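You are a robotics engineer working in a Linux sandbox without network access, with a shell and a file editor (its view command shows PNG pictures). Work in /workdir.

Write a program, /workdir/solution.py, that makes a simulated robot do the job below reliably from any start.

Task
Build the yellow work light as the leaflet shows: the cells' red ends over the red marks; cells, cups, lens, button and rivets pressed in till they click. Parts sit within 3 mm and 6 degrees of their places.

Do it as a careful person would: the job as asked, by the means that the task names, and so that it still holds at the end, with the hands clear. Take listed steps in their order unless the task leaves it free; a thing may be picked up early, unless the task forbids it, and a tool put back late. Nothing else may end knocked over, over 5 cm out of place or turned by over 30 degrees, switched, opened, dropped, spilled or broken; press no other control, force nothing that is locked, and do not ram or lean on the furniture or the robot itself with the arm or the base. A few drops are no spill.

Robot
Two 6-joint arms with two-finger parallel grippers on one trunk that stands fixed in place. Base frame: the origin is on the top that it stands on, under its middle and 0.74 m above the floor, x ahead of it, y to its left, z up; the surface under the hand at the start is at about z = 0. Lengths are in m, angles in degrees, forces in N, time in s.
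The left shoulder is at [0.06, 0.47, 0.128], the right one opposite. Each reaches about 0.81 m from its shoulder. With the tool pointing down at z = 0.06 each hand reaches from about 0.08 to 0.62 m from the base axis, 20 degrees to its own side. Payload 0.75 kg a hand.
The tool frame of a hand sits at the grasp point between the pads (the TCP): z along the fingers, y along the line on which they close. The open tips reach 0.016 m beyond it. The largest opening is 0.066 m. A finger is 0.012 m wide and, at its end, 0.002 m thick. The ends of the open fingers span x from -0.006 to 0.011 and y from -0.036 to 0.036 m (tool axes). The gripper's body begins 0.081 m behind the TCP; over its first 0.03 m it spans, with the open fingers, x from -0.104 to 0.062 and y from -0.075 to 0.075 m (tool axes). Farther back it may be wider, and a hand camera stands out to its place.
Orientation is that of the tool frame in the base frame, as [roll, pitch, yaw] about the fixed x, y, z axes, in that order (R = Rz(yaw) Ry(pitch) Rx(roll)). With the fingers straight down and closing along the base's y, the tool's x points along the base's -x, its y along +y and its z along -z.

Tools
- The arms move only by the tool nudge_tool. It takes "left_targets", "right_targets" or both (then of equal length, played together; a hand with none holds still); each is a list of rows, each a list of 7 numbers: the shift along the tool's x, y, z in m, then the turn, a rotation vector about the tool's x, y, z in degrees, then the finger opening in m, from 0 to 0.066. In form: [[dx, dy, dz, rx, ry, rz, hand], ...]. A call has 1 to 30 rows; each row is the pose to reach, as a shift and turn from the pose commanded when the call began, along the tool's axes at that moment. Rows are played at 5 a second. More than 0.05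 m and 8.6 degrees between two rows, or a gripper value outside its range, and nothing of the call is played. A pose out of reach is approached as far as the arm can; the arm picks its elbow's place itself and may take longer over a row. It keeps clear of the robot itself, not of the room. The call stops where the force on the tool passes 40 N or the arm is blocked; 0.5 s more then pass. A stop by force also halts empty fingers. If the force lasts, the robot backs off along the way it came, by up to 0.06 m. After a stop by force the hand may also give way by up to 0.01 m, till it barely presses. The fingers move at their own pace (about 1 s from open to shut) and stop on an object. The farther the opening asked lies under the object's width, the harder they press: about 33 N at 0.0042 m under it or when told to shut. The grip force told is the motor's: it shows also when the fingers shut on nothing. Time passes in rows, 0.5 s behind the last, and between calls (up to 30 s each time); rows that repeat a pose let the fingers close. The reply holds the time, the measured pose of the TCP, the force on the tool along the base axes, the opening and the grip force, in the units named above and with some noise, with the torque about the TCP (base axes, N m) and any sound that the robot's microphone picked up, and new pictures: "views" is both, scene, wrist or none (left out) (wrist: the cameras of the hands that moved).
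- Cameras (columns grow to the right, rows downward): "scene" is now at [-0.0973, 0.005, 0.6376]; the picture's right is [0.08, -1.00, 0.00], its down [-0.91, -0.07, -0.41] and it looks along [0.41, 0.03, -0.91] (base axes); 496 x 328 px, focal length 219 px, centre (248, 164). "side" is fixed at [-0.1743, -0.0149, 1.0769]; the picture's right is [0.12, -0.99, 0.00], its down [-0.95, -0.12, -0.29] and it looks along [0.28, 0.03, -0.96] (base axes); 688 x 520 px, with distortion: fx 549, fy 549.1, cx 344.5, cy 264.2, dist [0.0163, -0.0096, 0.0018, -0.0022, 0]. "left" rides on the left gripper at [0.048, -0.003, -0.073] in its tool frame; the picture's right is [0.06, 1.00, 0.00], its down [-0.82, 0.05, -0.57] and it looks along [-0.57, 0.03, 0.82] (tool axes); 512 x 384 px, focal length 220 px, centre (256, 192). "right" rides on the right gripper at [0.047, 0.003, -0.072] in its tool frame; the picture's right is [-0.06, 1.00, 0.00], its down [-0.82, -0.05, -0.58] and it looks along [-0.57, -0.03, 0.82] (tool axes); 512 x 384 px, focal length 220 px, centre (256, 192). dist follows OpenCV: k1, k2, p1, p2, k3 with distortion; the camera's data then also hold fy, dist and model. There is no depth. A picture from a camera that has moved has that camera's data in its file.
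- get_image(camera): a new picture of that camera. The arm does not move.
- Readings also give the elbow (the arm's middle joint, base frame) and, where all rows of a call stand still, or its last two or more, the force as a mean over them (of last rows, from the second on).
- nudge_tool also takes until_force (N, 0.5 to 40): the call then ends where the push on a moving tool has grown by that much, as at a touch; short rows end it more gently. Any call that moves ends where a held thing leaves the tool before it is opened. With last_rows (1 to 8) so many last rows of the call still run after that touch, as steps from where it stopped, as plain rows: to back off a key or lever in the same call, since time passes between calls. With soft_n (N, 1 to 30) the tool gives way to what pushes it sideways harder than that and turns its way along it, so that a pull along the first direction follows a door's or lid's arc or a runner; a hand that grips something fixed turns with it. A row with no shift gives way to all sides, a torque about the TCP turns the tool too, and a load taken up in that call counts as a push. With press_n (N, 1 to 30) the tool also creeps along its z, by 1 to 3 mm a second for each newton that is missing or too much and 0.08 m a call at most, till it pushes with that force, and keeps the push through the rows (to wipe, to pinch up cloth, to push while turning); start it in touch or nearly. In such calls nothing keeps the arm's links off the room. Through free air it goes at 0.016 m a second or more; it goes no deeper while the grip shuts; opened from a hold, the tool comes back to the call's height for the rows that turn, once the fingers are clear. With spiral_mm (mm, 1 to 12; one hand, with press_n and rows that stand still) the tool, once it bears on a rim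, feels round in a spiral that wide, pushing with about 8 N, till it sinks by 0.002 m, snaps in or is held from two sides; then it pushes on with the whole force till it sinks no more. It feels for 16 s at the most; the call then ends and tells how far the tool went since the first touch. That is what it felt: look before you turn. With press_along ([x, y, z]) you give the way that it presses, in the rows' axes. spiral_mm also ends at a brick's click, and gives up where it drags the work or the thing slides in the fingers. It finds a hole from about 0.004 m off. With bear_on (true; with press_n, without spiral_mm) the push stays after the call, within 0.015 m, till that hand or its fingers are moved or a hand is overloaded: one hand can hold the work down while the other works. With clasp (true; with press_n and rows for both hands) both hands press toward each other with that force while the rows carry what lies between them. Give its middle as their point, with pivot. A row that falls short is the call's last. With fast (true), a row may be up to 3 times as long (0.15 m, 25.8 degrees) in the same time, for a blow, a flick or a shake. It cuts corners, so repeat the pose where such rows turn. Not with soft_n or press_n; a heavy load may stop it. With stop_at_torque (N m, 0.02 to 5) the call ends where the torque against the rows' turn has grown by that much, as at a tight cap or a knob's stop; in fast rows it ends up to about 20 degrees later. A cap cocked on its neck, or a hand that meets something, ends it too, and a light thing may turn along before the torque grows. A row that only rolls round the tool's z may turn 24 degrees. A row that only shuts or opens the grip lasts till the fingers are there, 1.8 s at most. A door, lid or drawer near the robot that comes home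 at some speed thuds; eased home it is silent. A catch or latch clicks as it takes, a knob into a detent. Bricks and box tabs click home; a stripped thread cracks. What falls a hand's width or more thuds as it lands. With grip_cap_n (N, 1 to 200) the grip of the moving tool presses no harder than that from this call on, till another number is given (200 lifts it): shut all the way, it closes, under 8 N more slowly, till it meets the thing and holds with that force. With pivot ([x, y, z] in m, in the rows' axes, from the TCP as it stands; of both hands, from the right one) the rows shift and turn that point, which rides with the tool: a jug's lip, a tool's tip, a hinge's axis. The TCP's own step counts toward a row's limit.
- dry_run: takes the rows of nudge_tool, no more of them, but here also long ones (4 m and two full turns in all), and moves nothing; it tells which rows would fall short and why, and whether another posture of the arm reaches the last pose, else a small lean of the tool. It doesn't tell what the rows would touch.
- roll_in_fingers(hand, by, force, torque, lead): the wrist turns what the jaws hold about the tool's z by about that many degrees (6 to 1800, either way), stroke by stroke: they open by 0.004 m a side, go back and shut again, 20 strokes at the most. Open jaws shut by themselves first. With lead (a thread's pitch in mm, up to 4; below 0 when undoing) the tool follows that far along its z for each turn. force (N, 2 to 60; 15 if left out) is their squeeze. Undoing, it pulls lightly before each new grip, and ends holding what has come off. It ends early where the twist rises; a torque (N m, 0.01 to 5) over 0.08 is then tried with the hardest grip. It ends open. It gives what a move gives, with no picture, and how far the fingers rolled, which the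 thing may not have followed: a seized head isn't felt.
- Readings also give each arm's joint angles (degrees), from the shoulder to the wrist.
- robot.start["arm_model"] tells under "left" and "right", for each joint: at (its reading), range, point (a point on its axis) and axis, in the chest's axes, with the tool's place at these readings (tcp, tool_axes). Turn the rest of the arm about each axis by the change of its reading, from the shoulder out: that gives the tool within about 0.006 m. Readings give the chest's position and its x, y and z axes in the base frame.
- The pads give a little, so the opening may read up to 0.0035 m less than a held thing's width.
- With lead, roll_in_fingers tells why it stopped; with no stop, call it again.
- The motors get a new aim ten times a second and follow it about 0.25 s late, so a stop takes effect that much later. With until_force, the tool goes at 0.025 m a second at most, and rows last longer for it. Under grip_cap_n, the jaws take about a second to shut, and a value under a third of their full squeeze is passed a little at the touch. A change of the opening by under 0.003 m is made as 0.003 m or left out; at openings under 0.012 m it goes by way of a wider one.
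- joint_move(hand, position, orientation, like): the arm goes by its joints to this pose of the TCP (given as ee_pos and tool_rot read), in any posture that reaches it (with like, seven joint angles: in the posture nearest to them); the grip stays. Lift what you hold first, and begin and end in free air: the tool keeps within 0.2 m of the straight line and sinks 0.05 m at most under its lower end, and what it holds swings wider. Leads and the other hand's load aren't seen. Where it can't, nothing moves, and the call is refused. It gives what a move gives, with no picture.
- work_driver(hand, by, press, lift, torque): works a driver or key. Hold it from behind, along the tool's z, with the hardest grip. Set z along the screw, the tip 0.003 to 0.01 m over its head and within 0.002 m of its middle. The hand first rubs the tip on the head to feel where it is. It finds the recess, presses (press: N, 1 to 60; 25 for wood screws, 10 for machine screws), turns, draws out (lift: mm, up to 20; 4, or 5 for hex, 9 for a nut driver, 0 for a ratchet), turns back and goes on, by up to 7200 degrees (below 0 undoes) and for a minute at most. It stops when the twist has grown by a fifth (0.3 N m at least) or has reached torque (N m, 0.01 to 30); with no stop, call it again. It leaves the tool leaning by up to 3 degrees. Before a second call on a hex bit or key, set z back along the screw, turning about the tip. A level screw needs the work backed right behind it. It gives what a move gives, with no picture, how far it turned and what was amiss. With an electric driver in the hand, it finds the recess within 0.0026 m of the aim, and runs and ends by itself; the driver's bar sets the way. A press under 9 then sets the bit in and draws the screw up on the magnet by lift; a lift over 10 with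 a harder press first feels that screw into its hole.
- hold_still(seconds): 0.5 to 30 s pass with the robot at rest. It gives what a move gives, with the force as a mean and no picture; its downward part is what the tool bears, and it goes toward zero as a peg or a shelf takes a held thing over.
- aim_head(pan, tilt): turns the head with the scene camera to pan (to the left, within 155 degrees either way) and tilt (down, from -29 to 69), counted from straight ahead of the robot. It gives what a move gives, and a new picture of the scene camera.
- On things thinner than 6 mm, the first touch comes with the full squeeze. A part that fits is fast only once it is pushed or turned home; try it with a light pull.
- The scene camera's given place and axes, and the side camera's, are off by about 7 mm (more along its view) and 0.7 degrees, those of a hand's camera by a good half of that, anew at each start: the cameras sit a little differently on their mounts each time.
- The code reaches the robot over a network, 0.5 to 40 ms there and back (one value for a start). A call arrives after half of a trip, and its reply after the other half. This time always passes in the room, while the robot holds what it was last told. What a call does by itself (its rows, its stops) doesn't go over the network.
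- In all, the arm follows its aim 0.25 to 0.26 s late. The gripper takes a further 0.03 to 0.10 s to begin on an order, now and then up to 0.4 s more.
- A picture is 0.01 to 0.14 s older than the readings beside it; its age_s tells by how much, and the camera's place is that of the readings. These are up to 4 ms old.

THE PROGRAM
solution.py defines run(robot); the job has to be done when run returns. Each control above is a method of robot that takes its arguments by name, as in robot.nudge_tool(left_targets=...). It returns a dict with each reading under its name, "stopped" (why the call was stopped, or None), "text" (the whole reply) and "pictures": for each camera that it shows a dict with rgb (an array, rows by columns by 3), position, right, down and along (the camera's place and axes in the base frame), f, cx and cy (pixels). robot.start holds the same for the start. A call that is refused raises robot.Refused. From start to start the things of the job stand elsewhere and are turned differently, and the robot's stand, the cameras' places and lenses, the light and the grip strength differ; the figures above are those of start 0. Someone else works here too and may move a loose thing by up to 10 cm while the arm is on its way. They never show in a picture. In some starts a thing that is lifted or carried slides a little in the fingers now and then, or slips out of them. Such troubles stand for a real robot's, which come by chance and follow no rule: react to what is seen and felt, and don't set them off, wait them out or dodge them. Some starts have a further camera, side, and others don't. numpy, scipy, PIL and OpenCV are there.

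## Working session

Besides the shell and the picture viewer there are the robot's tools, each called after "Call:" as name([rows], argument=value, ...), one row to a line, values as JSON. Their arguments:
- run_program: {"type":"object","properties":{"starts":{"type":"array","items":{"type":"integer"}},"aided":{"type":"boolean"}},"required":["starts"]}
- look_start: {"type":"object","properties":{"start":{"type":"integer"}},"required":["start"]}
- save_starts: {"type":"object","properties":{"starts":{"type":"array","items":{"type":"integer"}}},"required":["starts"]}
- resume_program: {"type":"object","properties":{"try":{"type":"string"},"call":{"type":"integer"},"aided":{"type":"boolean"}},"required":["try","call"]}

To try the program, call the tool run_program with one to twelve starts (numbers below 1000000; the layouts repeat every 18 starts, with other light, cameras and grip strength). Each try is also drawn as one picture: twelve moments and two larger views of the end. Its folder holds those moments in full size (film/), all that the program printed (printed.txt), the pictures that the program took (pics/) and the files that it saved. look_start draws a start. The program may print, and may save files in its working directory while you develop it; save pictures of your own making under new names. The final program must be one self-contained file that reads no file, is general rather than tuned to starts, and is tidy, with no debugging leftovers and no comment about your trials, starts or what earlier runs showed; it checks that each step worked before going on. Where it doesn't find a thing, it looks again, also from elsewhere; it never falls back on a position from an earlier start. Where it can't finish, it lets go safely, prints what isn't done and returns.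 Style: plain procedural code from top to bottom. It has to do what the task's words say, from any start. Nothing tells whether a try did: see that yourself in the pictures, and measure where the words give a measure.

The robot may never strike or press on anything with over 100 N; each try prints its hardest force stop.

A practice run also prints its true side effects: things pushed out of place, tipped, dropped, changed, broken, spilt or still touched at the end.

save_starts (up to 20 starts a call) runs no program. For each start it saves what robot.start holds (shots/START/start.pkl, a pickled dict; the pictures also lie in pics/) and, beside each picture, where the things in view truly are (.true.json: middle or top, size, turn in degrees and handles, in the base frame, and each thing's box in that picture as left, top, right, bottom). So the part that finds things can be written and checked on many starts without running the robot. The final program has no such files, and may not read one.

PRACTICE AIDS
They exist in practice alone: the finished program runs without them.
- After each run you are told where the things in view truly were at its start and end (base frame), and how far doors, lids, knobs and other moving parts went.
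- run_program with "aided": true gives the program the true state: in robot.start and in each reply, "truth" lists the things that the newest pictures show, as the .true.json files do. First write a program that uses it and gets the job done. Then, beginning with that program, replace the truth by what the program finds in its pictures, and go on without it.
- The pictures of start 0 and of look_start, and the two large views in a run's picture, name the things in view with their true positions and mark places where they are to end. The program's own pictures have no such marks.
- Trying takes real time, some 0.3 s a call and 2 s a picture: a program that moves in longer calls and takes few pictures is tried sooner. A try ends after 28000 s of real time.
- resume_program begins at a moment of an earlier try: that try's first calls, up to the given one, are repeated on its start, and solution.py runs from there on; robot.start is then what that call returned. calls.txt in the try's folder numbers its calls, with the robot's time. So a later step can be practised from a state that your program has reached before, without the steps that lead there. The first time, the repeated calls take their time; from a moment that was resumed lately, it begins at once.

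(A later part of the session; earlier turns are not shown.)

```bash
cd /workdir; cat src/10_geom.py src/20_shapes.py src/25_parts.py src/27_job.py; cat tools/hooks.py
```

```text
from functools import cache
from itertools import chain, islice, product

import cv2
import numpy as np
from scipy.optimize import least_squares
from scipy.spatial.transform import Rotation

# Lengths are in mm and angles in degrees, except where they meet the robot's own calls.
# A pose is a 4 x 4 matrix; a step is a shift and a rotation vector in a pose's own axes.

RAD = np.pi / 180


def shift(x=0.0, y=0.0, z=0.0):
    pose = np.eye(4)
    pose[:3, 3] = x, y, z
    return pose


def turn(x=0.0, y=0.0, z=0.0):
    pose = np.eye(4)
    pose[:3, :3] = cv2.Rodrigues(np.array([x, y, z], float) * RAD)[0]
    return pose


def inv(pose):
    back = np.eye(4)
    back[:3, :3] = pose[:3, :3].T
    back[:3, 3] = -pose[:3, :3].T @ pose[:3, 3]
    return back


def apply(pose, points):
    return np.asarray(points, float) @ pose[:3, :3].T + pose[:3, 3]


def stepped(pose, step):
    return pose @ shift(*step[:3]) @ turn(*step[3:])


def step_between(a, b):
    between = inv(a) @ b
    return np.r_[between[:3, 3], Rotation.from_matrix(between[:3, :3]).as_rotvec(degrees=True)]


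def flat(x, y, yaw, z=0.0):
    return shift(x, y, z) @ turn(z=yaw)


def heading(vector):
    return np.arctan2(vector[1], vector[0]) / RAD


def wrap(angle):
    return (angle + 180) % 360 - 180


def unit(vectors):
    return vectors / np.maximum(np.linalg.norm(vectors, axis=-1, keepdims=True), 1e-9)


def ramp(values, low, high):
    return np.clip((values - low) / (high - low), 0, 1)


# ---------------------------------------------------------------------------------------------
# The parts' shapes, as boxes and upright cones
# ---------------------------------------------------------------------------------------------

# Each surface's colour beside the mat's: the middle and spread of the logarithms of its
# brightness, of red over blue, and of green over both.
COLOURS = {
    "mat": ((-0.25, 0.01, 0.0), (0.33, 0.06, 0.035)),
    "yellow": ((-0.25, 1.35, 0.38), (0.45, 0.45, 0.16)),
    "bore": ((-1.45, 2.1, 0.62), (0.4, 0.55, 0.25)),
    "red": ((-0.6, 1.1, -0.38), (0.4, 0.4, 0.15)),
    "orange": ((-0.5, 1.55, 0.0), (0.4, 0.4, 0.12)),
    "green": ((-0.45, -0.1, 0.38), (0.45, 0.2, 0.15)),
    "board": ((-0.7, -0.15, 0.3), (0.4, 0.2, 0.13)),
    "white": ((0.22, 0.22, -0.01), (0.25, 0.08, 0.04)),
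    "grey": ((0.0, 0.2, 0.0), (0.25, 0.07, 0.04)),
    "black": ((-0.9, 0.18, -0.01), (0.35, 0.1, 0.05)),
    "hole": ((-1.8, 0.12, 0.0), (0.45, 0.2, 0.08)),
    "blue": ((-0.3, -0.4, -0.07), (0.3, 0.2, 0.06)),
    "lens": ((0.2, 0.12, 0.0), (0.15, 0.06, 0.04)),
    "chrome": ((0.0, 0.2, 0.0), (0.7, 0.08, 0.04)),
    "amber": ((0.08, 0.8, 0.23), (0.25, 0.3, 0.12)),
}
SURFACES = list(COLOURS)


def box(x0, x1, y0, y1, z0, z1, surface, edges=True):
    return "box", (min(x0, x1), min(y0, y1), z0, max(x0, x1), max(y0, y1), z1), surface, edges


def cone(x, y, z0, z1, r0, r1, surface, edges=True):
    return "cone", (x, y, z0, z1, r0, r1), surface, edges


def spot(x, y, z, radius, surface):
    return cone(x, y, z, z + 0.02, radius, radius, surface)


def along_line(a, b, spacing):
    a, b = np.array(a, float), np.array(b, float)
    count = max(1, int(np.linalg.norm(b - a) / spacing))
    points = a + np.outer((np.arange(count) + 0.5) / count, b - a)
    return np.c_[points, np.tile(unit(b - a), (count, 1))]


def shape(solids, spacing):
    """Gathers solids into arrays, with points and directions along their sharp edges."""
    edges = []
    for kind, size, _, _ in (solid for solid in solids if solid[3]):
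        if kind == "box":
            x0, y0, z0, x1, y1, z1 = size
            ring = [(x0, y0), (x1, y0), (x1, y1), (x0, y1)]
            for a, b in zip(ring, ring[1:] + ring[:1]):
                edges.append(along_line((*a, z1), (*b, z1), spacing))
                if z1 - z0 > 0.3:
                    edges += [along_line((*a, z0), (*b, z0), spacing), along_line((*a, z0), (*a, z1), spacing)]
        else:
            x, y, z0, z1, r0, r1 = size
            for z, r in [(z1, r1), (z0, r0)][:1 + (z1 - z0 > 0.3)]:
                a = np.linspace(0, 2 * np.pi, max(14, int(2 * np.pi * r / spacing)), endpoint=False)
                edges.append(np.c_[x + r * np.cos(a), y + r * np.sin(a), z + 0 * a, -np.sin(a), np.cos(a), 0 * a])
    boxes, cones = ([solid for solid in solids if solid[0] == kind] for kind in ("box", "cone"))
    edges = np.vstack(edges)
    return {
        "boxes": np.array([solid[1] for solid in boxes], np.float32).reshape(-1, 6),
        "cones": np.array([solid[1] for solid in cones], float).reshape(-1, 6),
        "low": np.min([size[:3] if kind == "box" else (size[0] - max(size[4:]), size[1] - max(size[4:]), size[2])
                       for kind, size, _, _ in solids], axis=0),
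        "high": np.max([size[3:] if kind == "box" else (size[0] + max(size[4:]), size[1] + max(size[4:]), size[3])
                        for kind, size, _, _ in solids], axis=0),
        "flanks": [solid[1] for solid in cones if solid[3] and solid[1][3] - solid[1][2] > 2],
        "surfaces": np.array([SURFACES.index(solid[2]) for solid in boxes + cones]),
        "edges": edges,
        "spacing": spacing,
    }


SIDES = (-1, 1)
CORNERS = [(96 * i, 19 * j) for i in SIDES for j in SIDES]
LAMPS = (-51, -17, 17, 51)
PLUS_SIGNS = np.array([(x, 18 * side, 3.2) for x in (-41.6, 31.2) for side in SIDES])


def back_solids():
    solids = [box(-105, 105, -28, 28, 0, 3.2, "yellow")]
    for side in SIDES:
        solids += [box(-105, 105, 25 * side, 28 * side, 0, 13.7, "yellow"),
                   box(102 * side, 105 * side, -28, 28, 0, 13.7, "yellow"),
                   box(64, 84, 11.5 * side, 18.5 * side, 3, 20.5, "yellow"),
                   cone(74, 15 * side, 20.5, 26.5, 2, 2, "yellow", False)]
        solids += [cone(x, 17 * side, 3, 24.5, 4, 4, "yellow") for x in (-83, 49)]
        solids += [box(x - 2, x + 2, 9.3 * side, 12 * side, 3, 14, "yellow", False) for x in (-83, -35, -10, 38)]
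    for x, y, _ in PLUS_SIGNS:
        solids += [box(x - a, x + a, y - b, y + b, 3, 3.24, "white", False) for a, b in ((4, 1), (1, 4))]
    for x, y in CORNERS:
        solids += [cone(x, y, 3, 42.3, 5.1, 5.1, "yellow"), cone(x, y, 42.3, 44.3, 5.1, 4.4, "yellow"), spot(x, y, 44.3, 3.1, "bore")]
    solids += [cone(x, 17, 24.5, 31.4, 2.5, 2.5, "yellow") for x in (-83, 49)]
    solids += [box(x, x + 21, -24.5, 24.5, 3.2, 3.22, "red") for x in (-47, 26)]
    solids += [box(x, x + 2.2, -7, 7, 3, 18, "red", False) for x in (-26, 47)]
    solids += [box(x, x + 3, -7, 7, 3, 18, "yellow", False) for x in (-95, -22)]
    return solids


def strip_solids():
    solids = [box(-72, 72, -24, 24, 8, 8.8, "white"), box(-56, 56, 19, 23, 8.8, 8.82, "blue")]
    solids += [spot(66 * side, 17, 8.8, 2.9, "black") for side in SIDES]
    for x in LAMPS:
        solids += [cone(x, 0, 8.8, 12.3, 5, 4, "white", False), spot(x, 0, 12.35, 2.5, "amber")]
    return solids


def stand_solids():
    solids = [box(-90, 90, -40, 40, 0, 6, "grey")]
    for side in SIDES:
        for x in (30, 70):
            solids += [cone(x, 21.3 * side, 6, 21, 7.3, 7.3, "grey"), spot(x, 21.3 * side, 21, 2.8, "hole")]
        solids += [box(x - 1.5, x + 1.5, 22.5 * side, 25.5 * side, 6, 11, "grey", False) for x in (-80.5, -58, -30.5, -8)]
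    return solids


SOLIDS = {
    "stand": stand_solids(),
    "back": back_solids(),
    "cell": [spot(0, 0, -32.32, 7.3, "mat"), cone(0, 0, -32.3, -31.7, 8.4, 9, "green"), cone(0, 0, -31.7, 20.3, 9, 9, "green"),
             cone(0, 0, 20.3, 31.7, 8.9, 8.9, "red"), cone(0, 0, 31.7, 32.3, 8.9, 8.3, "red")],
    "switch": [box(-14, 14, -20, 20, 0, 2, "board"), box(-8, 8, -8, 8, 2, 18, "black"), cone(0, 0, 18, 23.2, 3, 3, "white")]
    + [box(8 * side, 12.4 * side, -5, 5, 2, 4, "chrome", False) for side in SIDES],
    "strip": strip_solids(),
    "cup": [cone(0, 0, 0, 7, 7, 15, "mat", False), cone(0, 0, 7, 15.9, 15, 15, "mat", False), spot(0, 0, 16, 15, "chrome")],
    "front": [box(-105, 105, -28, 28, 0, 34, "black"), box(-86, 52, -16, 16, 34, 34.02, "hole"), spot(74, 0, 34, 8.5, "hole")]
    + [spot(x, y, 34, 2.8, "hole") for x, y in CORNERS],
    "lens": [box(-70.1, 70.1, -17.2, 17.2, 3, 10.6, "lens")],
    "raised lens": [box(-70.8, 70.8, -17.7, 17.7, 3, 11, "lens")],
    "button": [cone(0, 0, 0, 11, 7.2, 7.2, "orange"), cone(0, 0, 11, 16, 8, 8, "orange"), cone(0, 0, 16, 17, 8, 7, "orange")],
    "rivet": [cone(0, 0, 0, 1.5, 0.8, 2.5, "white"), cone(0, 0, 1.5, 14, 2.5, 2.5, "white"),
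              cone(0, 0, 14, 22.1, 6, 6, "white"), cone(0, 0, 22.1, 23, 6, 5.1, "white")],
    "upright rivet": [cone(0, 0, 14, 22, 6.1, 6.1, "black", False), cone(0, 0, 22, 23, 6.1, 5.7, "white")],
}
SMALL = ("switch", "cup", "button", "rivet", "upright rivet")
SHAPES = {form: shape(solids, 1.2 if form in SMALL else 2.5) for form, solids in SOLIDS.items()}


# How each part is gripped as it lies: its width, the height at which the pads bear, the height of
# the fingertips, the places along it, and the step between the ways round.
GRIPS = {kind: dict(zip(("width", "contact", "low", "alongs", "spin"), grip)) for kind, grip in {
    "back": (56, 10, 4, (0, -20, 20, -40, 40), 180),
    "cell": (18, 9, 3, (0, -6, 6, -12, 12), 180),
    "switch": (16, 14, 9, (0,), 90),
    "strip": (48, 8, 2, (0, -18, 18, -36, 36), 180),
    "cup": (30, 13, 7.5, (0,), 15),
    "front": (56, 27, 19, (0, -20, 20, -40, 40), 180),
    "lens": (36, 8.5, 5.8, (-38, -26, -12, 0, 20), 180),
    "button": (16, 14, 10.5, (0,), 15),
    "rivet": (12.2, 6.1, 1.8, (0,), 180),
}.items()}

# How each part goes in. The heights over its seat: where it first meets its guides, where it is
# surely between them, where it may be let go, and down to which the fingers take it. Then the
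# step between equal ways round, and whether it clicks.
FITS = {kind: dict(zip(("entry", "guided", "snug", "release", "spin", "clicks"), fit)) for kind, fit in {
    "cell": (14.3, 9, 1.5, 0, 360, True),
    "switch": (3.7, 1.8, 1.8, 0, 180, False),
    "strip": (6.5, 2, 2, 0, 360, False),
    "cup": (3.5, 2, 2, 0, 15, True),
    "front": (30.6, 2.5, 2.5, 0, 360, False),
    "lens": (3, 2, 2, 0, 180, True),
    "button": (8, 5, 5, 0, 15, True),
    "rivet": (14, 8, 8, 4, 15, True),
}.items()}

# The leaflet's steps, with each part's seat in the axes of the light's back.
STEPS = ([("cell", shift(x, 0, 13) @ turn(y=90)) for x in (-59, 14)]
         + [("switch", shift(74, 0, 21.8)), ("strip", shift(-17, 0, 18.7))]
         + [("cup", shift(x - 17, 0, 27.5)) for x in LAMPS]
         + [("front", shift(0, 0, 13.7)), ("lens", shift(-17, 0, 44.7)), ("button", shift(74, 0, 40))]
         + [("rivet", shift(x, y, 33.7)) for x, y in CORNERS])


class Trouble(Exception):
    """A step did not go as it should."""


def lying(kind):
    """A part's pose as it lies on the table, from level axes under the place where it is gripped."""
    return {"cell": shift(z=9) @ turn(y=90), "rivet": shift(18.5, 0, 6.1) @ turn(y=-90)}.get(kind, np.eye(4))


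def footing(thing):
    return thing["pose"] @ inv(lying(thing["kind"]))


# ===== development hooks (not part of the final program) =====
import pickle as _pk, time as _time, copy as _copy, os as _os, traceback as _tb
np.set_printoptions(precision=1, suppress=True, linewidth=220)
_S = {'calls': 0, 't': 0, 'truth': None, 'job': None, 'snaps': []}
_OUT = []
def _say(*a):
    line = '%3d %5.0f ' % (_S['calls'], _S['t']) + ' '.join(str(x) for x in a)
    _OUT.append(line)
    with open('trace.txt', 'a') as f: f.write(line + '\n')
class _Robot:
    def __init__(self, r): self._r = r; self.start = r.start; self.Refused = r.Refused
    def __getattr__(self, n):
        def call(**k):
            r = getattr(self._r, n)(**k)
            if n != 'dry_run': _S['calls'] += 1
            if n == 'nudge_tool' and not r['stopped'] and r['time'] - _S['t'] < 0.2 * len(k.get('left_targets') or k.get('right_targets')) + 0.4:
                _say('   SHORT', len(k.get('left_targets') or k.get('right_targets')), '%.1f' % (r['time'] - _S['t']), [x for x in r if not x.startswith(('left_', 'right_'))], [l[:300] for l in r['text'].split('\n') if not l.startswith(('time', 'left_', 'right_', 'chest', 'head', 'truth'))])
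            _S['t'] = r.get('time', _S['t'])
            if r.get('truth'): _S['truth'] = r['truth']
            extra = [l for l in r['text'].split('\n') if not l.startswith(('time', 'left', 'right', 'chest', 'head', 'stops so', 'truth'))]
            if extra and n != 'dry_run': _say('   TEXT', ' | '.join(extra)[:260])
            _S['last'] = r
            return r
        return call
def _p(T): return np.r_[T[:3, 3], Rotation.from_matrix(T[:3, :3]).as_euler('xyz', degrees=True)]
def _state(job): return _pk.dumps({k: ({h: {a: b for a, b in arm.items() if a != 'optics'} for h, arm in v.items()} if k == 'arms' else v) for k, v in job.items() if k != 'robot'})
def _wrap(name, after=None, before=None):
    if name not in globals(): return
    f = globals()[name]
    def g(*a, **k):
        b = before(*a, **k) if before else None
        t = _time.process_time(); r = f(*a, **k); _S['dt'] = _time.process_time() - t
        if after: after(r, b, *a, **k)
        return r
    globals()[name] = g
def _true(name):
    T = _S['truth'] or []
    T = T['things'] if isinstance(T, dict) else T
    return [t for t in T if name in t['name']]
_NAMES = {'back': 'light back', 'front': 'light front'}
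def _rel():
    b = _true('light back')
    if not b: return ''
    B = flat(b[0]['centre'][0] * 1000, b[0]['centre'][1] * 1000, b[0]['yaw']); out = []
    for t in _true(''):
        c = apply(inv(B), np.array(t['centre']) * 1000)
        if abs(c[0]) < 110 and abs(c[1]) < 32 and t is not b[0]: out.append('%s%s y%d t%d' % (t['name'].split()[-1], c, wrap(t['yaw'] - b[0]['yaw']), t['tilt']))
    return 'back %s %s | ' % (b[0]['centre'], b[0]['yaw']) + '; '.join(out[-5:])
def _look(r, b, job, arm):
    _S['snaps'].append((_S['calls'], arm['hand'], _state(job), {k: v for k, v in r['picture'].items() if k != 'rgb'}, _S['truth']))
_wrap('look', _look)
_wrap('best_fit', lambda r, b, job, view, thing, radius: _say('  fit', thing['kind'], 'r%d' % radius, 's%.2f n%.0f' % (r['score'], r['count']), 'step', step_between(thing['pose'], r['pose']), 'at', _p(r['pose'] @ inv(lying(thing['kind'])))[[0, 1, 2, 5]], '%.1fs' % _S['dt']))
_wrap('find_hold', lambda r, b, job, arm, view: _say('  hold', b is not arm['hold'], 'step', step_between(inv(b), inv(arm['hold'])) * -1, 'open %.1f' % arm['opening']), lambda job, arm, view: arm['hold'])
_wrap('track_light', lambda r, b, job, view: _say('  track', step_between(b, job['back']['pose'])), lambda job, view: job['back']['pose'])
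_wrap('solve_arm', lambda r, b, arm, o, s, *a: _say('  solve', arm['hand'], len(s), 'agree %d waist %.1f' % (r[2], r[1]), 'off', arm['offsets'], 'mount', step_between(arm['first mount'], arm['mount']), 'back', _p(r[0])[[0, 1, 5]], '%.1fs' % _S['dt']))
_wrap('sight_back', lambda r, b, *a: r[0] is None and _say('  sight_back failed'))
_wrap('sight_seat', lambda r, b, job, arm, goal, seat: _say('  sight', step_between(goal, tool(arm))[:2].round(), 'doubt %.2f' % doubt_at(seat, job['back']['certainty']), 'foreseen %.2f' % doubt_at(seat, foresee(job, arm, tool(arm)))))
def _plan(r, b, job, thing, pose, targets, *a):
    r = r or {'cost': np.inf}
    if pose is thing['pose']: _say(' plan', thing['kind'], 'cost %.1f' % r['cost'], *((r['arm']['hand'], 'open', r['opening'], 'tool', _p(pose @ r['grasp']), '->', _p(r['target'] @ r['grasp'])) if 'arm' in r else ()), '%.1fs' % _S['dt'])
_wrap('plan', _plan)
_wrap('choose_site', lambda r, b, job: _say(' site', _p(r[0])[[0, 1, 5]], [(round(g), t['kind'], t['sure']) for g, t in r[1]]))
_wrap('take_stock', lambda r, b, job, view: _say(' stock', 'leaf', _p(job['leaflet'])[[0, 1, 5]], ' '.join('%s(%.0f,%.0f)' % (t['kind'], *footing(t)[:2, 3]) for t in job['things']), '%.1fs' % _S['dt']))
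def _miss(arm, goal, point=TIP[:3, 3]): return np.r_[apply(tool(arm), point) - apply(goal, point), goal[:3, :3] @ step_between(goal, tool(arm))[3:]]
_wrap('align', lambda r, b, job, arm, goal, point, tol: _say('  align', _S['calls'] - b[0], 'from', b[1], 'to', _miss(arm, goal, point), 'trim', np.round(arm['bias'] * 100).astype(int)), lambda job, arm, goal, point, tol: (_S['calls'], _miss(arm, goal, point)))
def _run_up(r, b, job, arm, goal):
    _S['ups'] = (_S.get('ups', []) + [str(_miss(arm, goal)) + str(np.round(joints_for(arm, goal) - arm['joints'], 2))])[-6:]
    _S['upq'] = joints_for(arm, goal)
_wrap('run_up', _run_up)
def _sink_before(job, arm, goal): _S['sink'] = (goal, [])
def _sink_after(r, b, job, arm, goal): _say('  sink', ' '.join(_S['sink'][1]), 'miss', _miss(arm, goal)); _S['sink'] = None
_wrap('sink', _sink_after, _sink_before)
_wrap('play', lambda r, b, job, arm, *a, **k: _S.get('sink') and _S['sink'][1].append('%.1f,%.1f,%.1f/%.0f' % (*_miss(arm, _S['sink'][0])[:3], arm['force'][2])))
_wrap('reset_aim', lambda r, b, job, arm: _say('  reset', arm['hand'], np.round((arm['aim'] - arm['joints']) * 100).astype(int)))
_wrap('set_grip', lambda r, b, job, arm, o: o == 0 and _say('  grip %.1f' % arm['opening'], _S['last'][arm['hand'] + '_grasp_force']))
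def _press_before(job, arm, *a): _S['sink'] = (tool(arm), [])
def _press_after(r, b, job, arm, *a): _say('  press', ' '.join(_S['sink'][1])); _S['sink'] = None
_wrap('press', _press_after, _press_before)
_wrap('add_to_light', lambda r, b, job, thing, seat: _say('DONE', thing['kind'], 'by hand', _p(inv(job['back']['pose']) @ thing['pose'])[:3] - seat[:3, 3], _rel()))
_wrap('feel', lambda r, b, job, arm: _say('  feel moved', _miss(arm, b), 'F', arm['force']), lambda job, arm: tool(arm))
_print = print
def print(*a):
    if str(a[0]).startswith(('Trying', 'Not done', 'The work')): _say('TROUBLE' if a[0].startswith('Try') else 'RESULT', *a)
    if 'come onto' in str(a[-1]): _say('  ups', _S['upq'], *_S['ups'])
    _print(*a)
_wrap('tamp', None, lambda job, thing: _say(' tamp', _rel()))
_wrap('held_level', lambda r, b, *a: _say('  level', r))
_wrap('correct_depth', lambda r, b, arm, early: early > 0 and _say('  depth %.1f' % early))
_wrap('inspect', lambda r, b, job, arm, thing: _say(' inspect', thing['kind'], r))
def _checkpoint(job, kind, seat):
    n = [i for i, s in enumerate(STEPS) if s[1] is seat][0]; _S['job'] = job
    _say('STEP', n, kind)
    _pk.dump((n, _S['calls'], _state(job)), open('ck_%03d.pkl' % _S['calls'], 'wb'))
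    if n >= _STOP: raise SystemExit
_wrap('fit_part', None, _checkpoint)
_run = run
def run(robot):
    R = _Robot(robot)
    try:
        if _RESUME:
            n, _S['calls'], st = _pk.load(open(_RESUME, 'rb')); job = _pk.loads(st); job['robot'] = R
            job.setdefault('daring', 0); job.setdefault('light lost', False); take_readings(job, robot.start)
            for arm in job['arms'].values(): arm['adrift'] = True
            build(job, STEPS[n:]); persist(job, 3, clear_hands)
        else:
            _run(R)
    except SystemExit:
        pass
    except Exception:
        _say('CRASH', _tb.format_exc()[-900:]); print(_OUT[-1])
    finally:
        _say('END', 'cpu %.0f' % _time.process_time()); print(_OUT[-1])
        _pk.dump(_S['snaps'], open('snaps.pkl', 'wb'))
```

```bash
cd /workdir; cat src/30_vision.py src/35_fingers.py
```

```text
# ---------------------------------------------------------------------------------------------
# Fitting shapes to pictures
# ---------------------------------------------------------------------------------------------

def colour_features(rgb):
    """Brightness and two colour ratios of every pixel, counted from the blue mat's."""
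    r, g, b = np.log(rgb + 8).transpose(2, 0, 1)
    features = np.dstack([(r + g + b) / 3, r - b, g - (r + b) / 2])
    some = features[::4, ::4].reshape(-1, 3)
    light = some[(some[:, 0] > np.percentile(some[:, 0], 90) - 0.9) & (abs(some[:, 2]) < 0.15)]
    some = light if len(light) > 50 else some
    mat = np.percentile(some, 8, axis=0)
    for _ in range(3):
        mat = np.median(some[np.argsort(abs(some[:, 1] - mat[1]))[:max(20, (abs(some[:, 1] - mat[1]) < 0.07).sum())]], axis=0)
    return features - mat


def make_view(picture, pose):
    rgb = cv2.GaussianBlur(np.asarray(picture["rgb"], np.float32), (0, 0), 0.7)
    return {
        "rgb": rgb,
        "features": colour_features(rgb),
        "pose": pose,
        "f": float(picture["f"]),
        "centre": np.float32([picture["cx"], picture["cy"]]) - 0.5,
        "open": np.ones(rgb.shape[:2], np.float32),
        "maps": {},
    }


def project(view, points):
    """Pixels of points given in the camera's axes."""
    return view["centre"] + view["f"] * points[..., :2] / np.maximum(points[..., 2:], 1.0)


def rays(view, pixels):
    pixels = np.asarray(pixels, float)
    return np.concatenate([(pixels - view["centre"]) / view["f"], np.ones(pixels.shape[:-1] + (1,))], axis=-1)


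def sample(image, pixels):
    spots = np.ascontiguousarray(pixels, np.float32).reshape(len(pixels), -1, 2)
    return cv2.remap(image, spots, None, cv2.INTER_LINEAR).reshape(pixels.shape[:-1] + image.shape[2:])


def likeness(view, surface):
    if surface not in view["maps"]:
        middle, spread = np.float32(COLOURS[SURFACES[surface]])
        off = (view["features"] - middle) / spread
        view["maps"][surface] = (1 + np.einsum("ijk,ijk->ij", off, off) / 6) ** -4.5
    return view["maps"][surface]


def glitter(view):
    """Chrome has no colour of its own; it shows as a patch full of small edges."""
    slope = np.hypot(*np.gradient(view["features"][..., 0]))
    grain = np.percentile(slope, 35)
    busy = ramp(slope, 3 * grain + 0.01, 5 * grain + 0.035)
    return cv2.morphologyEx(np.float32(busy), cv2.MORPH_CLOSE, cv2.getStructuringElement(cv2.MORPH_ELLIPSE, (9, 9)))


def share(view, inner, outer):
    """For each pixel, how surely it shows the surface `inner` rather than `outer` or a stranger."""
    if (inner, outer) not in view["maps"]:
        own = likeness(view, inner)
        own = own / (own + likeness(view, outer) + 0.004)
        view["maps"][inner, outer] = (own + glitter(view)) / 2 if SURFACES[inner] == "chrome" else own
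    return view["maps"][inner, outer]


def cast(solid, origin, directions):
    """Where rays first meet a shape: their lengths and the surfaces that they meet."""
    d = np.where(abs(directions) < 1e-9, 1e-9, directions)
    boxes, slow = solid["boxes"], np.float32(1 / d)
    enter, leave = np.float32(0), np.float32(np.inf)
    for axis in range(3):
        a = np.float32(boxes[:, axis] - origin[axis]) * slow[:, axis, None]
        b = np.float32(boxes[:, axis + 3] - origin[axis]) * slow[:, axis, None]
        enter, leave = np.maximum(enter, np.minimum(a, b)), np.minimum(leave, np.maximum(a, b))
    x, y, z0, z1, r0, r1 = solid["cones"].T
    dx, dy, dz = d[:, :1], d[:, 1:2], d[:, 2:]
    x, y, slope = origin[0] - x, origin[1] - y, (r1 - r0) / (z1 - z0)
    r = r0 + slope * (origin[2] - z0)
    a, b, c = dx * dx + dy * dy - (slope * dz) ** 2, x * dx + y * dy - r * slope * dz, x * x + y * y - r * r
    low, high = (z0 - origin[2]) / dz, (z1 - origin[2]) / dz
    first, last = np.minimum(low, high), np.maximum(low, high)
    with np.errstate(invalid="ignore", divide="ignore"):
        flank = (-b - np.sqrt(b * b - a * c)) / a
        flank = np.where((flank >= first) & (flank <= last), flank, np.inf)
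    cones = np.where((a * first + 2 * b) * first + c <= 0, first, flank)
    lengths = np.c_[np.where(enter <= leave, enter, np.inf), np.where(cones > 0, cones, np.inf)]
    nearest = lengths.argmin(axis=1)
    return lengths[np.arange(len(d)), nearest], solid["surfaces"][nearest]


def render(view, bodies, pixels):
    """The depth, the surface and the body's number that the camera would see at these pixels."""
    directions = rays(view, pixels)
    depth, surface, owner = np.full(len(pixels), np.inf), np.zeros(len(pixels), int), np.full(len(pixels), -1)
    for number, (solid, pose) in enumerate(bodies):
        eye = inv(pose) @ view["pose"]
        lengths, surfaces = cast(solid, eye[:3, 3], directions @ eye[:3, :3].T)
        nearer = lengths < depth
        depth[nearer], surface[nearer], owner[nearer] = lengths[nearer], surfaces[nearer], number
    return depth, surface, owner


def image_normals(view, seen, edges):
    pixels = project(view, apply(seen, edges[:, :3]))
    ahead = project(view, apply(seen, edges[:, :3] + 0.1 * edges[:, 3:])) - pixels
    return pixels, unit(ahead)[:, ::-1] * (1, -1), np.linalg.norm(ahead, axis=1) * 10


def outline(view, solid, pose, others=()):
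    """The shape's visible edges between two surfaces; each one's normal leads from `inner` to `outer`."""
    if "inner" in solid:
        return solid
    seen = inv(view["pose"]) @ pose
    eye = inv(seen)[:3, 3]
    edges = [solid["edges"]]
    for x, y, z0, z1, r0, r1 in solid["flanks"]:
        radius, distance = r0 + (r1 - r0) * (eye[2] - z0) / (z1 - z0), np.hypot(eye[0] - x, eye[1] - y)
        for side in (-1, 1) if distance > abs(radius) + 0.5 else ():
            a = np.arctan2(eye[1] - y, eye[0] - x) + side * np.arccos(radius / distance)
            ends = [(x + r * np.cos(a), y + r * np.sin(a), z) for r, z in ((r0, z0), (r1, z1))]
            edges.append(along_line(*ends, solid["spacing"]))
    edges = np.vstack(edges)
    pixels, normals, stretch = image_normals(view, seen, edges)
    depth = apply(seen, edges[:, :3])[:, 2]
    keep = (depth > 20) & (sample(view["open"], pixels) > 0.99)
    edges, pixels, normals, stretch, depth = (a[keep] for a in (edges, pixels, normals, stretch, depth)) if keep.any() else (
        a[:1] for a in (edges, pixels, normals, stretch, depth))
    bodies = [(solid, pose), *others]
    (near_a, face_a, own_a), (near_b, face_b, own_b) = (render(view, bodies, pixels + s * normals) for s in (-0.25, 0.25))
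    flip = (own_a != 0) | ((own_b == 0) & (face_a == 0))
    edges[flip, 3:] *= -1
    normals[flip] *= -1
    inner, outer = np.where(flip, face_b, face_a), np.where(flip, face_a, face_b)
    keep = keep.any() & (inner != outer) & (np.maximum(near_a, near_b) > depth - 1.5) & ((own_a == 0) | (own_b == 0))
    edges, pixels, normals, stretch, inner, outer = (a[keep] for a in (edges, pixels, normals, stretch, inner, outer))
    wide = (render(view, bodies, pixels - 2 * normals)[1] == inner) & (render(view, bodies, pixels + 2 * normals)[1] == outer)
    weight = np.minimum(stretch * solid["spacing"] / 3, 1)
    return {"edges": edges[wide], "inner": inner[wide], "outer": outer[wide], "weight": weight[wide]}


def shares(view, lines, pixels):
    values = np.zeros(pixels.shape[:-1], np.float32)
    for inner, outer in set(zip(lines["inner"], lines["outer"])):
        chosen = (lines["inner"] == inner) & (lines["outer"] == outer)
        values[chosen] = sample(share(view, inner, outer), pixels[chosen])
    return values


def find_edges(view, lines, pixels, normals, reach):
    """Looks along each normal for an edge of the right colours: its offset and how sure it is."""
    offsets = np.arange(-2 * round(reach) - 5, 2 * round(reach) + 6) / 2
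    spots = pixels[:, None] + offsets[None, :, None] * normals[:, None]
    sideways = normals[:, None, ::-1] * (1, -1)
    profile = sum(sample(view["rgb"], spots + s * sideways) for s in (-1, 0, 1)) / 3
    slope = np.linalg.norm(profile[:, 2:] - profile[:, :-2], axis=2)[:, 3:-3]
    inside, clear = shares(view, lines, spots), sample(view["open"], spots)
    contrast = np.maximum(inside[:, :-10] - inside[:, 10:], 0) * clear[:, :-10] * clear[:, 10:]
    before, here, after = slope[:, :-2], slope[:, 1:-1], slope[:, 2:]
    sure = np.sqrt(contrast) * (here >= before) * (here > after) * here / (here + 6)
    best = (sure * (0.2 + here / (here.max(axis=1, keepdims=True) + 1e-6)) * np.exp(-(offsets[5:-5] / reach) ** 2)).argmax(axis=1)
    before, here, after, sure = (a[np.arange(len(best)), best] for a in (before, here, after, sure))
    fraction = np.clip((after - before) / (2 * (2 * here - before - after) + 1e-6), -0.5, 0.5)
    return offsets[5:-5][best] + fraction / 2, sure


def edge_slopes(view, seen, points, normals):
    """How far each edge moves along its normal for a small step of the body."""
    at = apply(seen, points)
    pull = np.c_[normals, -(normals * at[:, :2]).sum(axis=1) / at[:, 2]] * view["f"] / at[:, 2:] @ seen[:3, :3]
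    return np.c_[pull, np.cross(points, pull) * RAD]


def belief(pose, spread, axes=None):
    """A pose with its certainty, from the spreads of its six freedoms along `axes` (the base's if none)."""
    into = np.kron(np.eye(2), (pose if axes is None else inv(axes) @ pose)[:3, :3]) / np.array(spread, float)[:, None]
    return pose, into.T @ into


def refine(view, solid, pose, prior, others=(), reaches=(6, 4, 2.5, 2)):
    """Draws a shape's edges onto the picture's, held by a prior belief."""
    result = {"pose": pose, "score": 0.0, "count": 0.0, "certainty": np.zeros((6, 6))}
    for number, reach in enumerate(reaches):
        if number in (0, len(reaches) // 2):
            lines = outline(view, solid, pose, others)
        if len(lines["edges"]) < 6:
            return dict(result, score=0.0)
        points, seen = lines["edges"][:, :3], inv(view["pose"]) @ pose
        pixels, normals, _ = image_normals(view, seen, lines["edges"])
        offsets, sure = find_edges(view, lines, pixels, normals, reach)
        found = pixels + offsets[:, None] * normals
        for scale in (reach / 2, reach / 3, reach / 4):
            seen = inv(view["pose"]) @ pose
            miss = ((found - project(view, apply(seen, points))) * normals).sum(axis=1)
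            weight = lines["weight"] * sure / (1 + (miss / scale) ** 2) ** 2
            slopes = edge_slopes(view, seen, points, normals)
            certainty = slopes.T @ (slopes * weight[:, None])
            pose = stepped(pose, np.linalg.solve(certainty + prior[1], slopes.T @ (weight * miss)
                                                 + prior[1] @ step_between(pose, prior[0])))
        count = (lines["weight"] * np.minimum(2 * sure, 1) * np.exp(-(miss / 1.2) ** 2)).sum()
        result = {"pose": pose, "score": count / lines["weight"].sum(), "count": count, "certainty": certainty}
    return result


def merit(fit):
    return fit["score"] * np.sqrt(fit["count"])


def slide(view, solid, pose, radius, others=(), axes=((1, 0, 0), (0, 1, 0))):
    """Slides a shape by up to `radius` along two axes: the best match with the picture, and its pose."""
    lines = outline(view, solid, pose, others)
    if len(lines["edges"]) < 6:
        return 0.0, pose
    lines = {key: value[::len(value) // 200 + 1] for key, value in lines.items()}
    seen = inv(view["pose"]) @ pose
    points, normals = apply(seen, lines["edges"][:, :3]), np.float32(image_normals(view, seen, lines["edges"])[1])
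    steps = np.linspace(-radius, radius, 2 * int(radius * view["f"] / np.linalg.norm(points, axis=1).mean() / 2) + 3)
    moves = np.stack(np.meshgrid(steps, steps), axis=-1).reshape(-1, 2) @ np.array(axes)
    pixels = project(view, np.float32(points)[:, None] + np.float32(moves @ view["pose"][:3, :3]))
    inside, outside = (pixels + s * normals[:, None] for s in (-2, 2))
    match = (shares(view, lines, inside) - shares(view, lines, outside)) * sample(view["open"], outside)
    score = lines["weight"] @ match / (lines["weight"].sum() + 5) * (1 - 0.1 * (moves ** 2).sum(axis=1) / radius ** 2)
    return score.max(), shift(*moves[score.argmax()]) @ pose


# ---------------------------------------------------------------------------------------------
# The fingers as a hand's camera sees them
# ---------------------------------------------------------------------------------------------

# Points of a finger in the tool's axes, with y counted outward from the finger's gripping face.
FINGER_EDGES = np.array([[(14.4, 13.7, -12.6), (8.8, 2.3, 14.5)], [(7.0, 0.0, 16.35), (0.0, 0.0, 16.2)],
                         [(-2.3, 0.2, 13.8), (-23.6, 6.1, -45.2)]])
FINGER_HULLS = (
    [(8.5, 0, 16.3), (8.5, 1.6, 16.1), (-1.5, 0, 16.1), (20, 25, -40), (20, 5, -40), (-28, 7, -57), (-28, 40, -57)],
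    [(x, y, z) for x, z in ((20, -38), (24, -42), (25.5, -47), (25, -54), (17, -60)) for y in (7, 34)],
    [(x, y, z) for x, z in ((17, -60), (-28, -57), (-45, -75), (0, -70)) for y in (8, 60)],
)
TIP = shift(3.5, 0, 16)


def finger_points(points, side, opening):
    return np.asarray(points, float) * (1, side, 1) + (0, side * opening / 2, 0)


def finger_lines(opening):
    edges = np.vstack([along_line(*finger_points(ends, side, opening)[::-side], 1.5)
                       for side in (-1, 1) for ends in FINGER_EDGES])
    count = len(edges)
    return {"edges": edges, "inner": np.full(count, SURFACES.index("black")), "outer": np.zeros(count, int),
            "weight": np.ones(count)}


def fit_mount(picture, nominal, opening):
    """Finds from the fingers' outline where the camera truly sits on its hand."""
    view, lines = make_view(picture, nominal), finger_lines(opening)
    prior = belief(np.eye(4), (6, 6, 6, 0.3, 0.3, 0.3))
    fits = [refine(view, lines, shift(x, y, z), prior, reaches=(14, 8, 5, 3, 2, 2))
            for x in (-7, 0, 7) for y in (-7, 0, 7) for z in (-7, 0, 7)]
    return inv(max(fits, key=lambda fit: fit["score"])["pose"]) @ nominal


def hide_fingers(view, mount, opening):
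    hidden = np.zeros(view["open"].shape, np.uint8)
    for side in (-1, 1):
        for hull in FINGER_HULLS:
            pixels = project(view, apply(inv(mount), finger_points(hull, side, opening)))
            cv2.fillConvexPoly(hidden, cv2.convexHull(np.round(np.clip(pixels, -5000, 5000)).astype(np.int32)), 1)
    view["open"] = np.float32(1 - cv2.dilate(hidden, np.ones((5, 5), np.uint8)))
```

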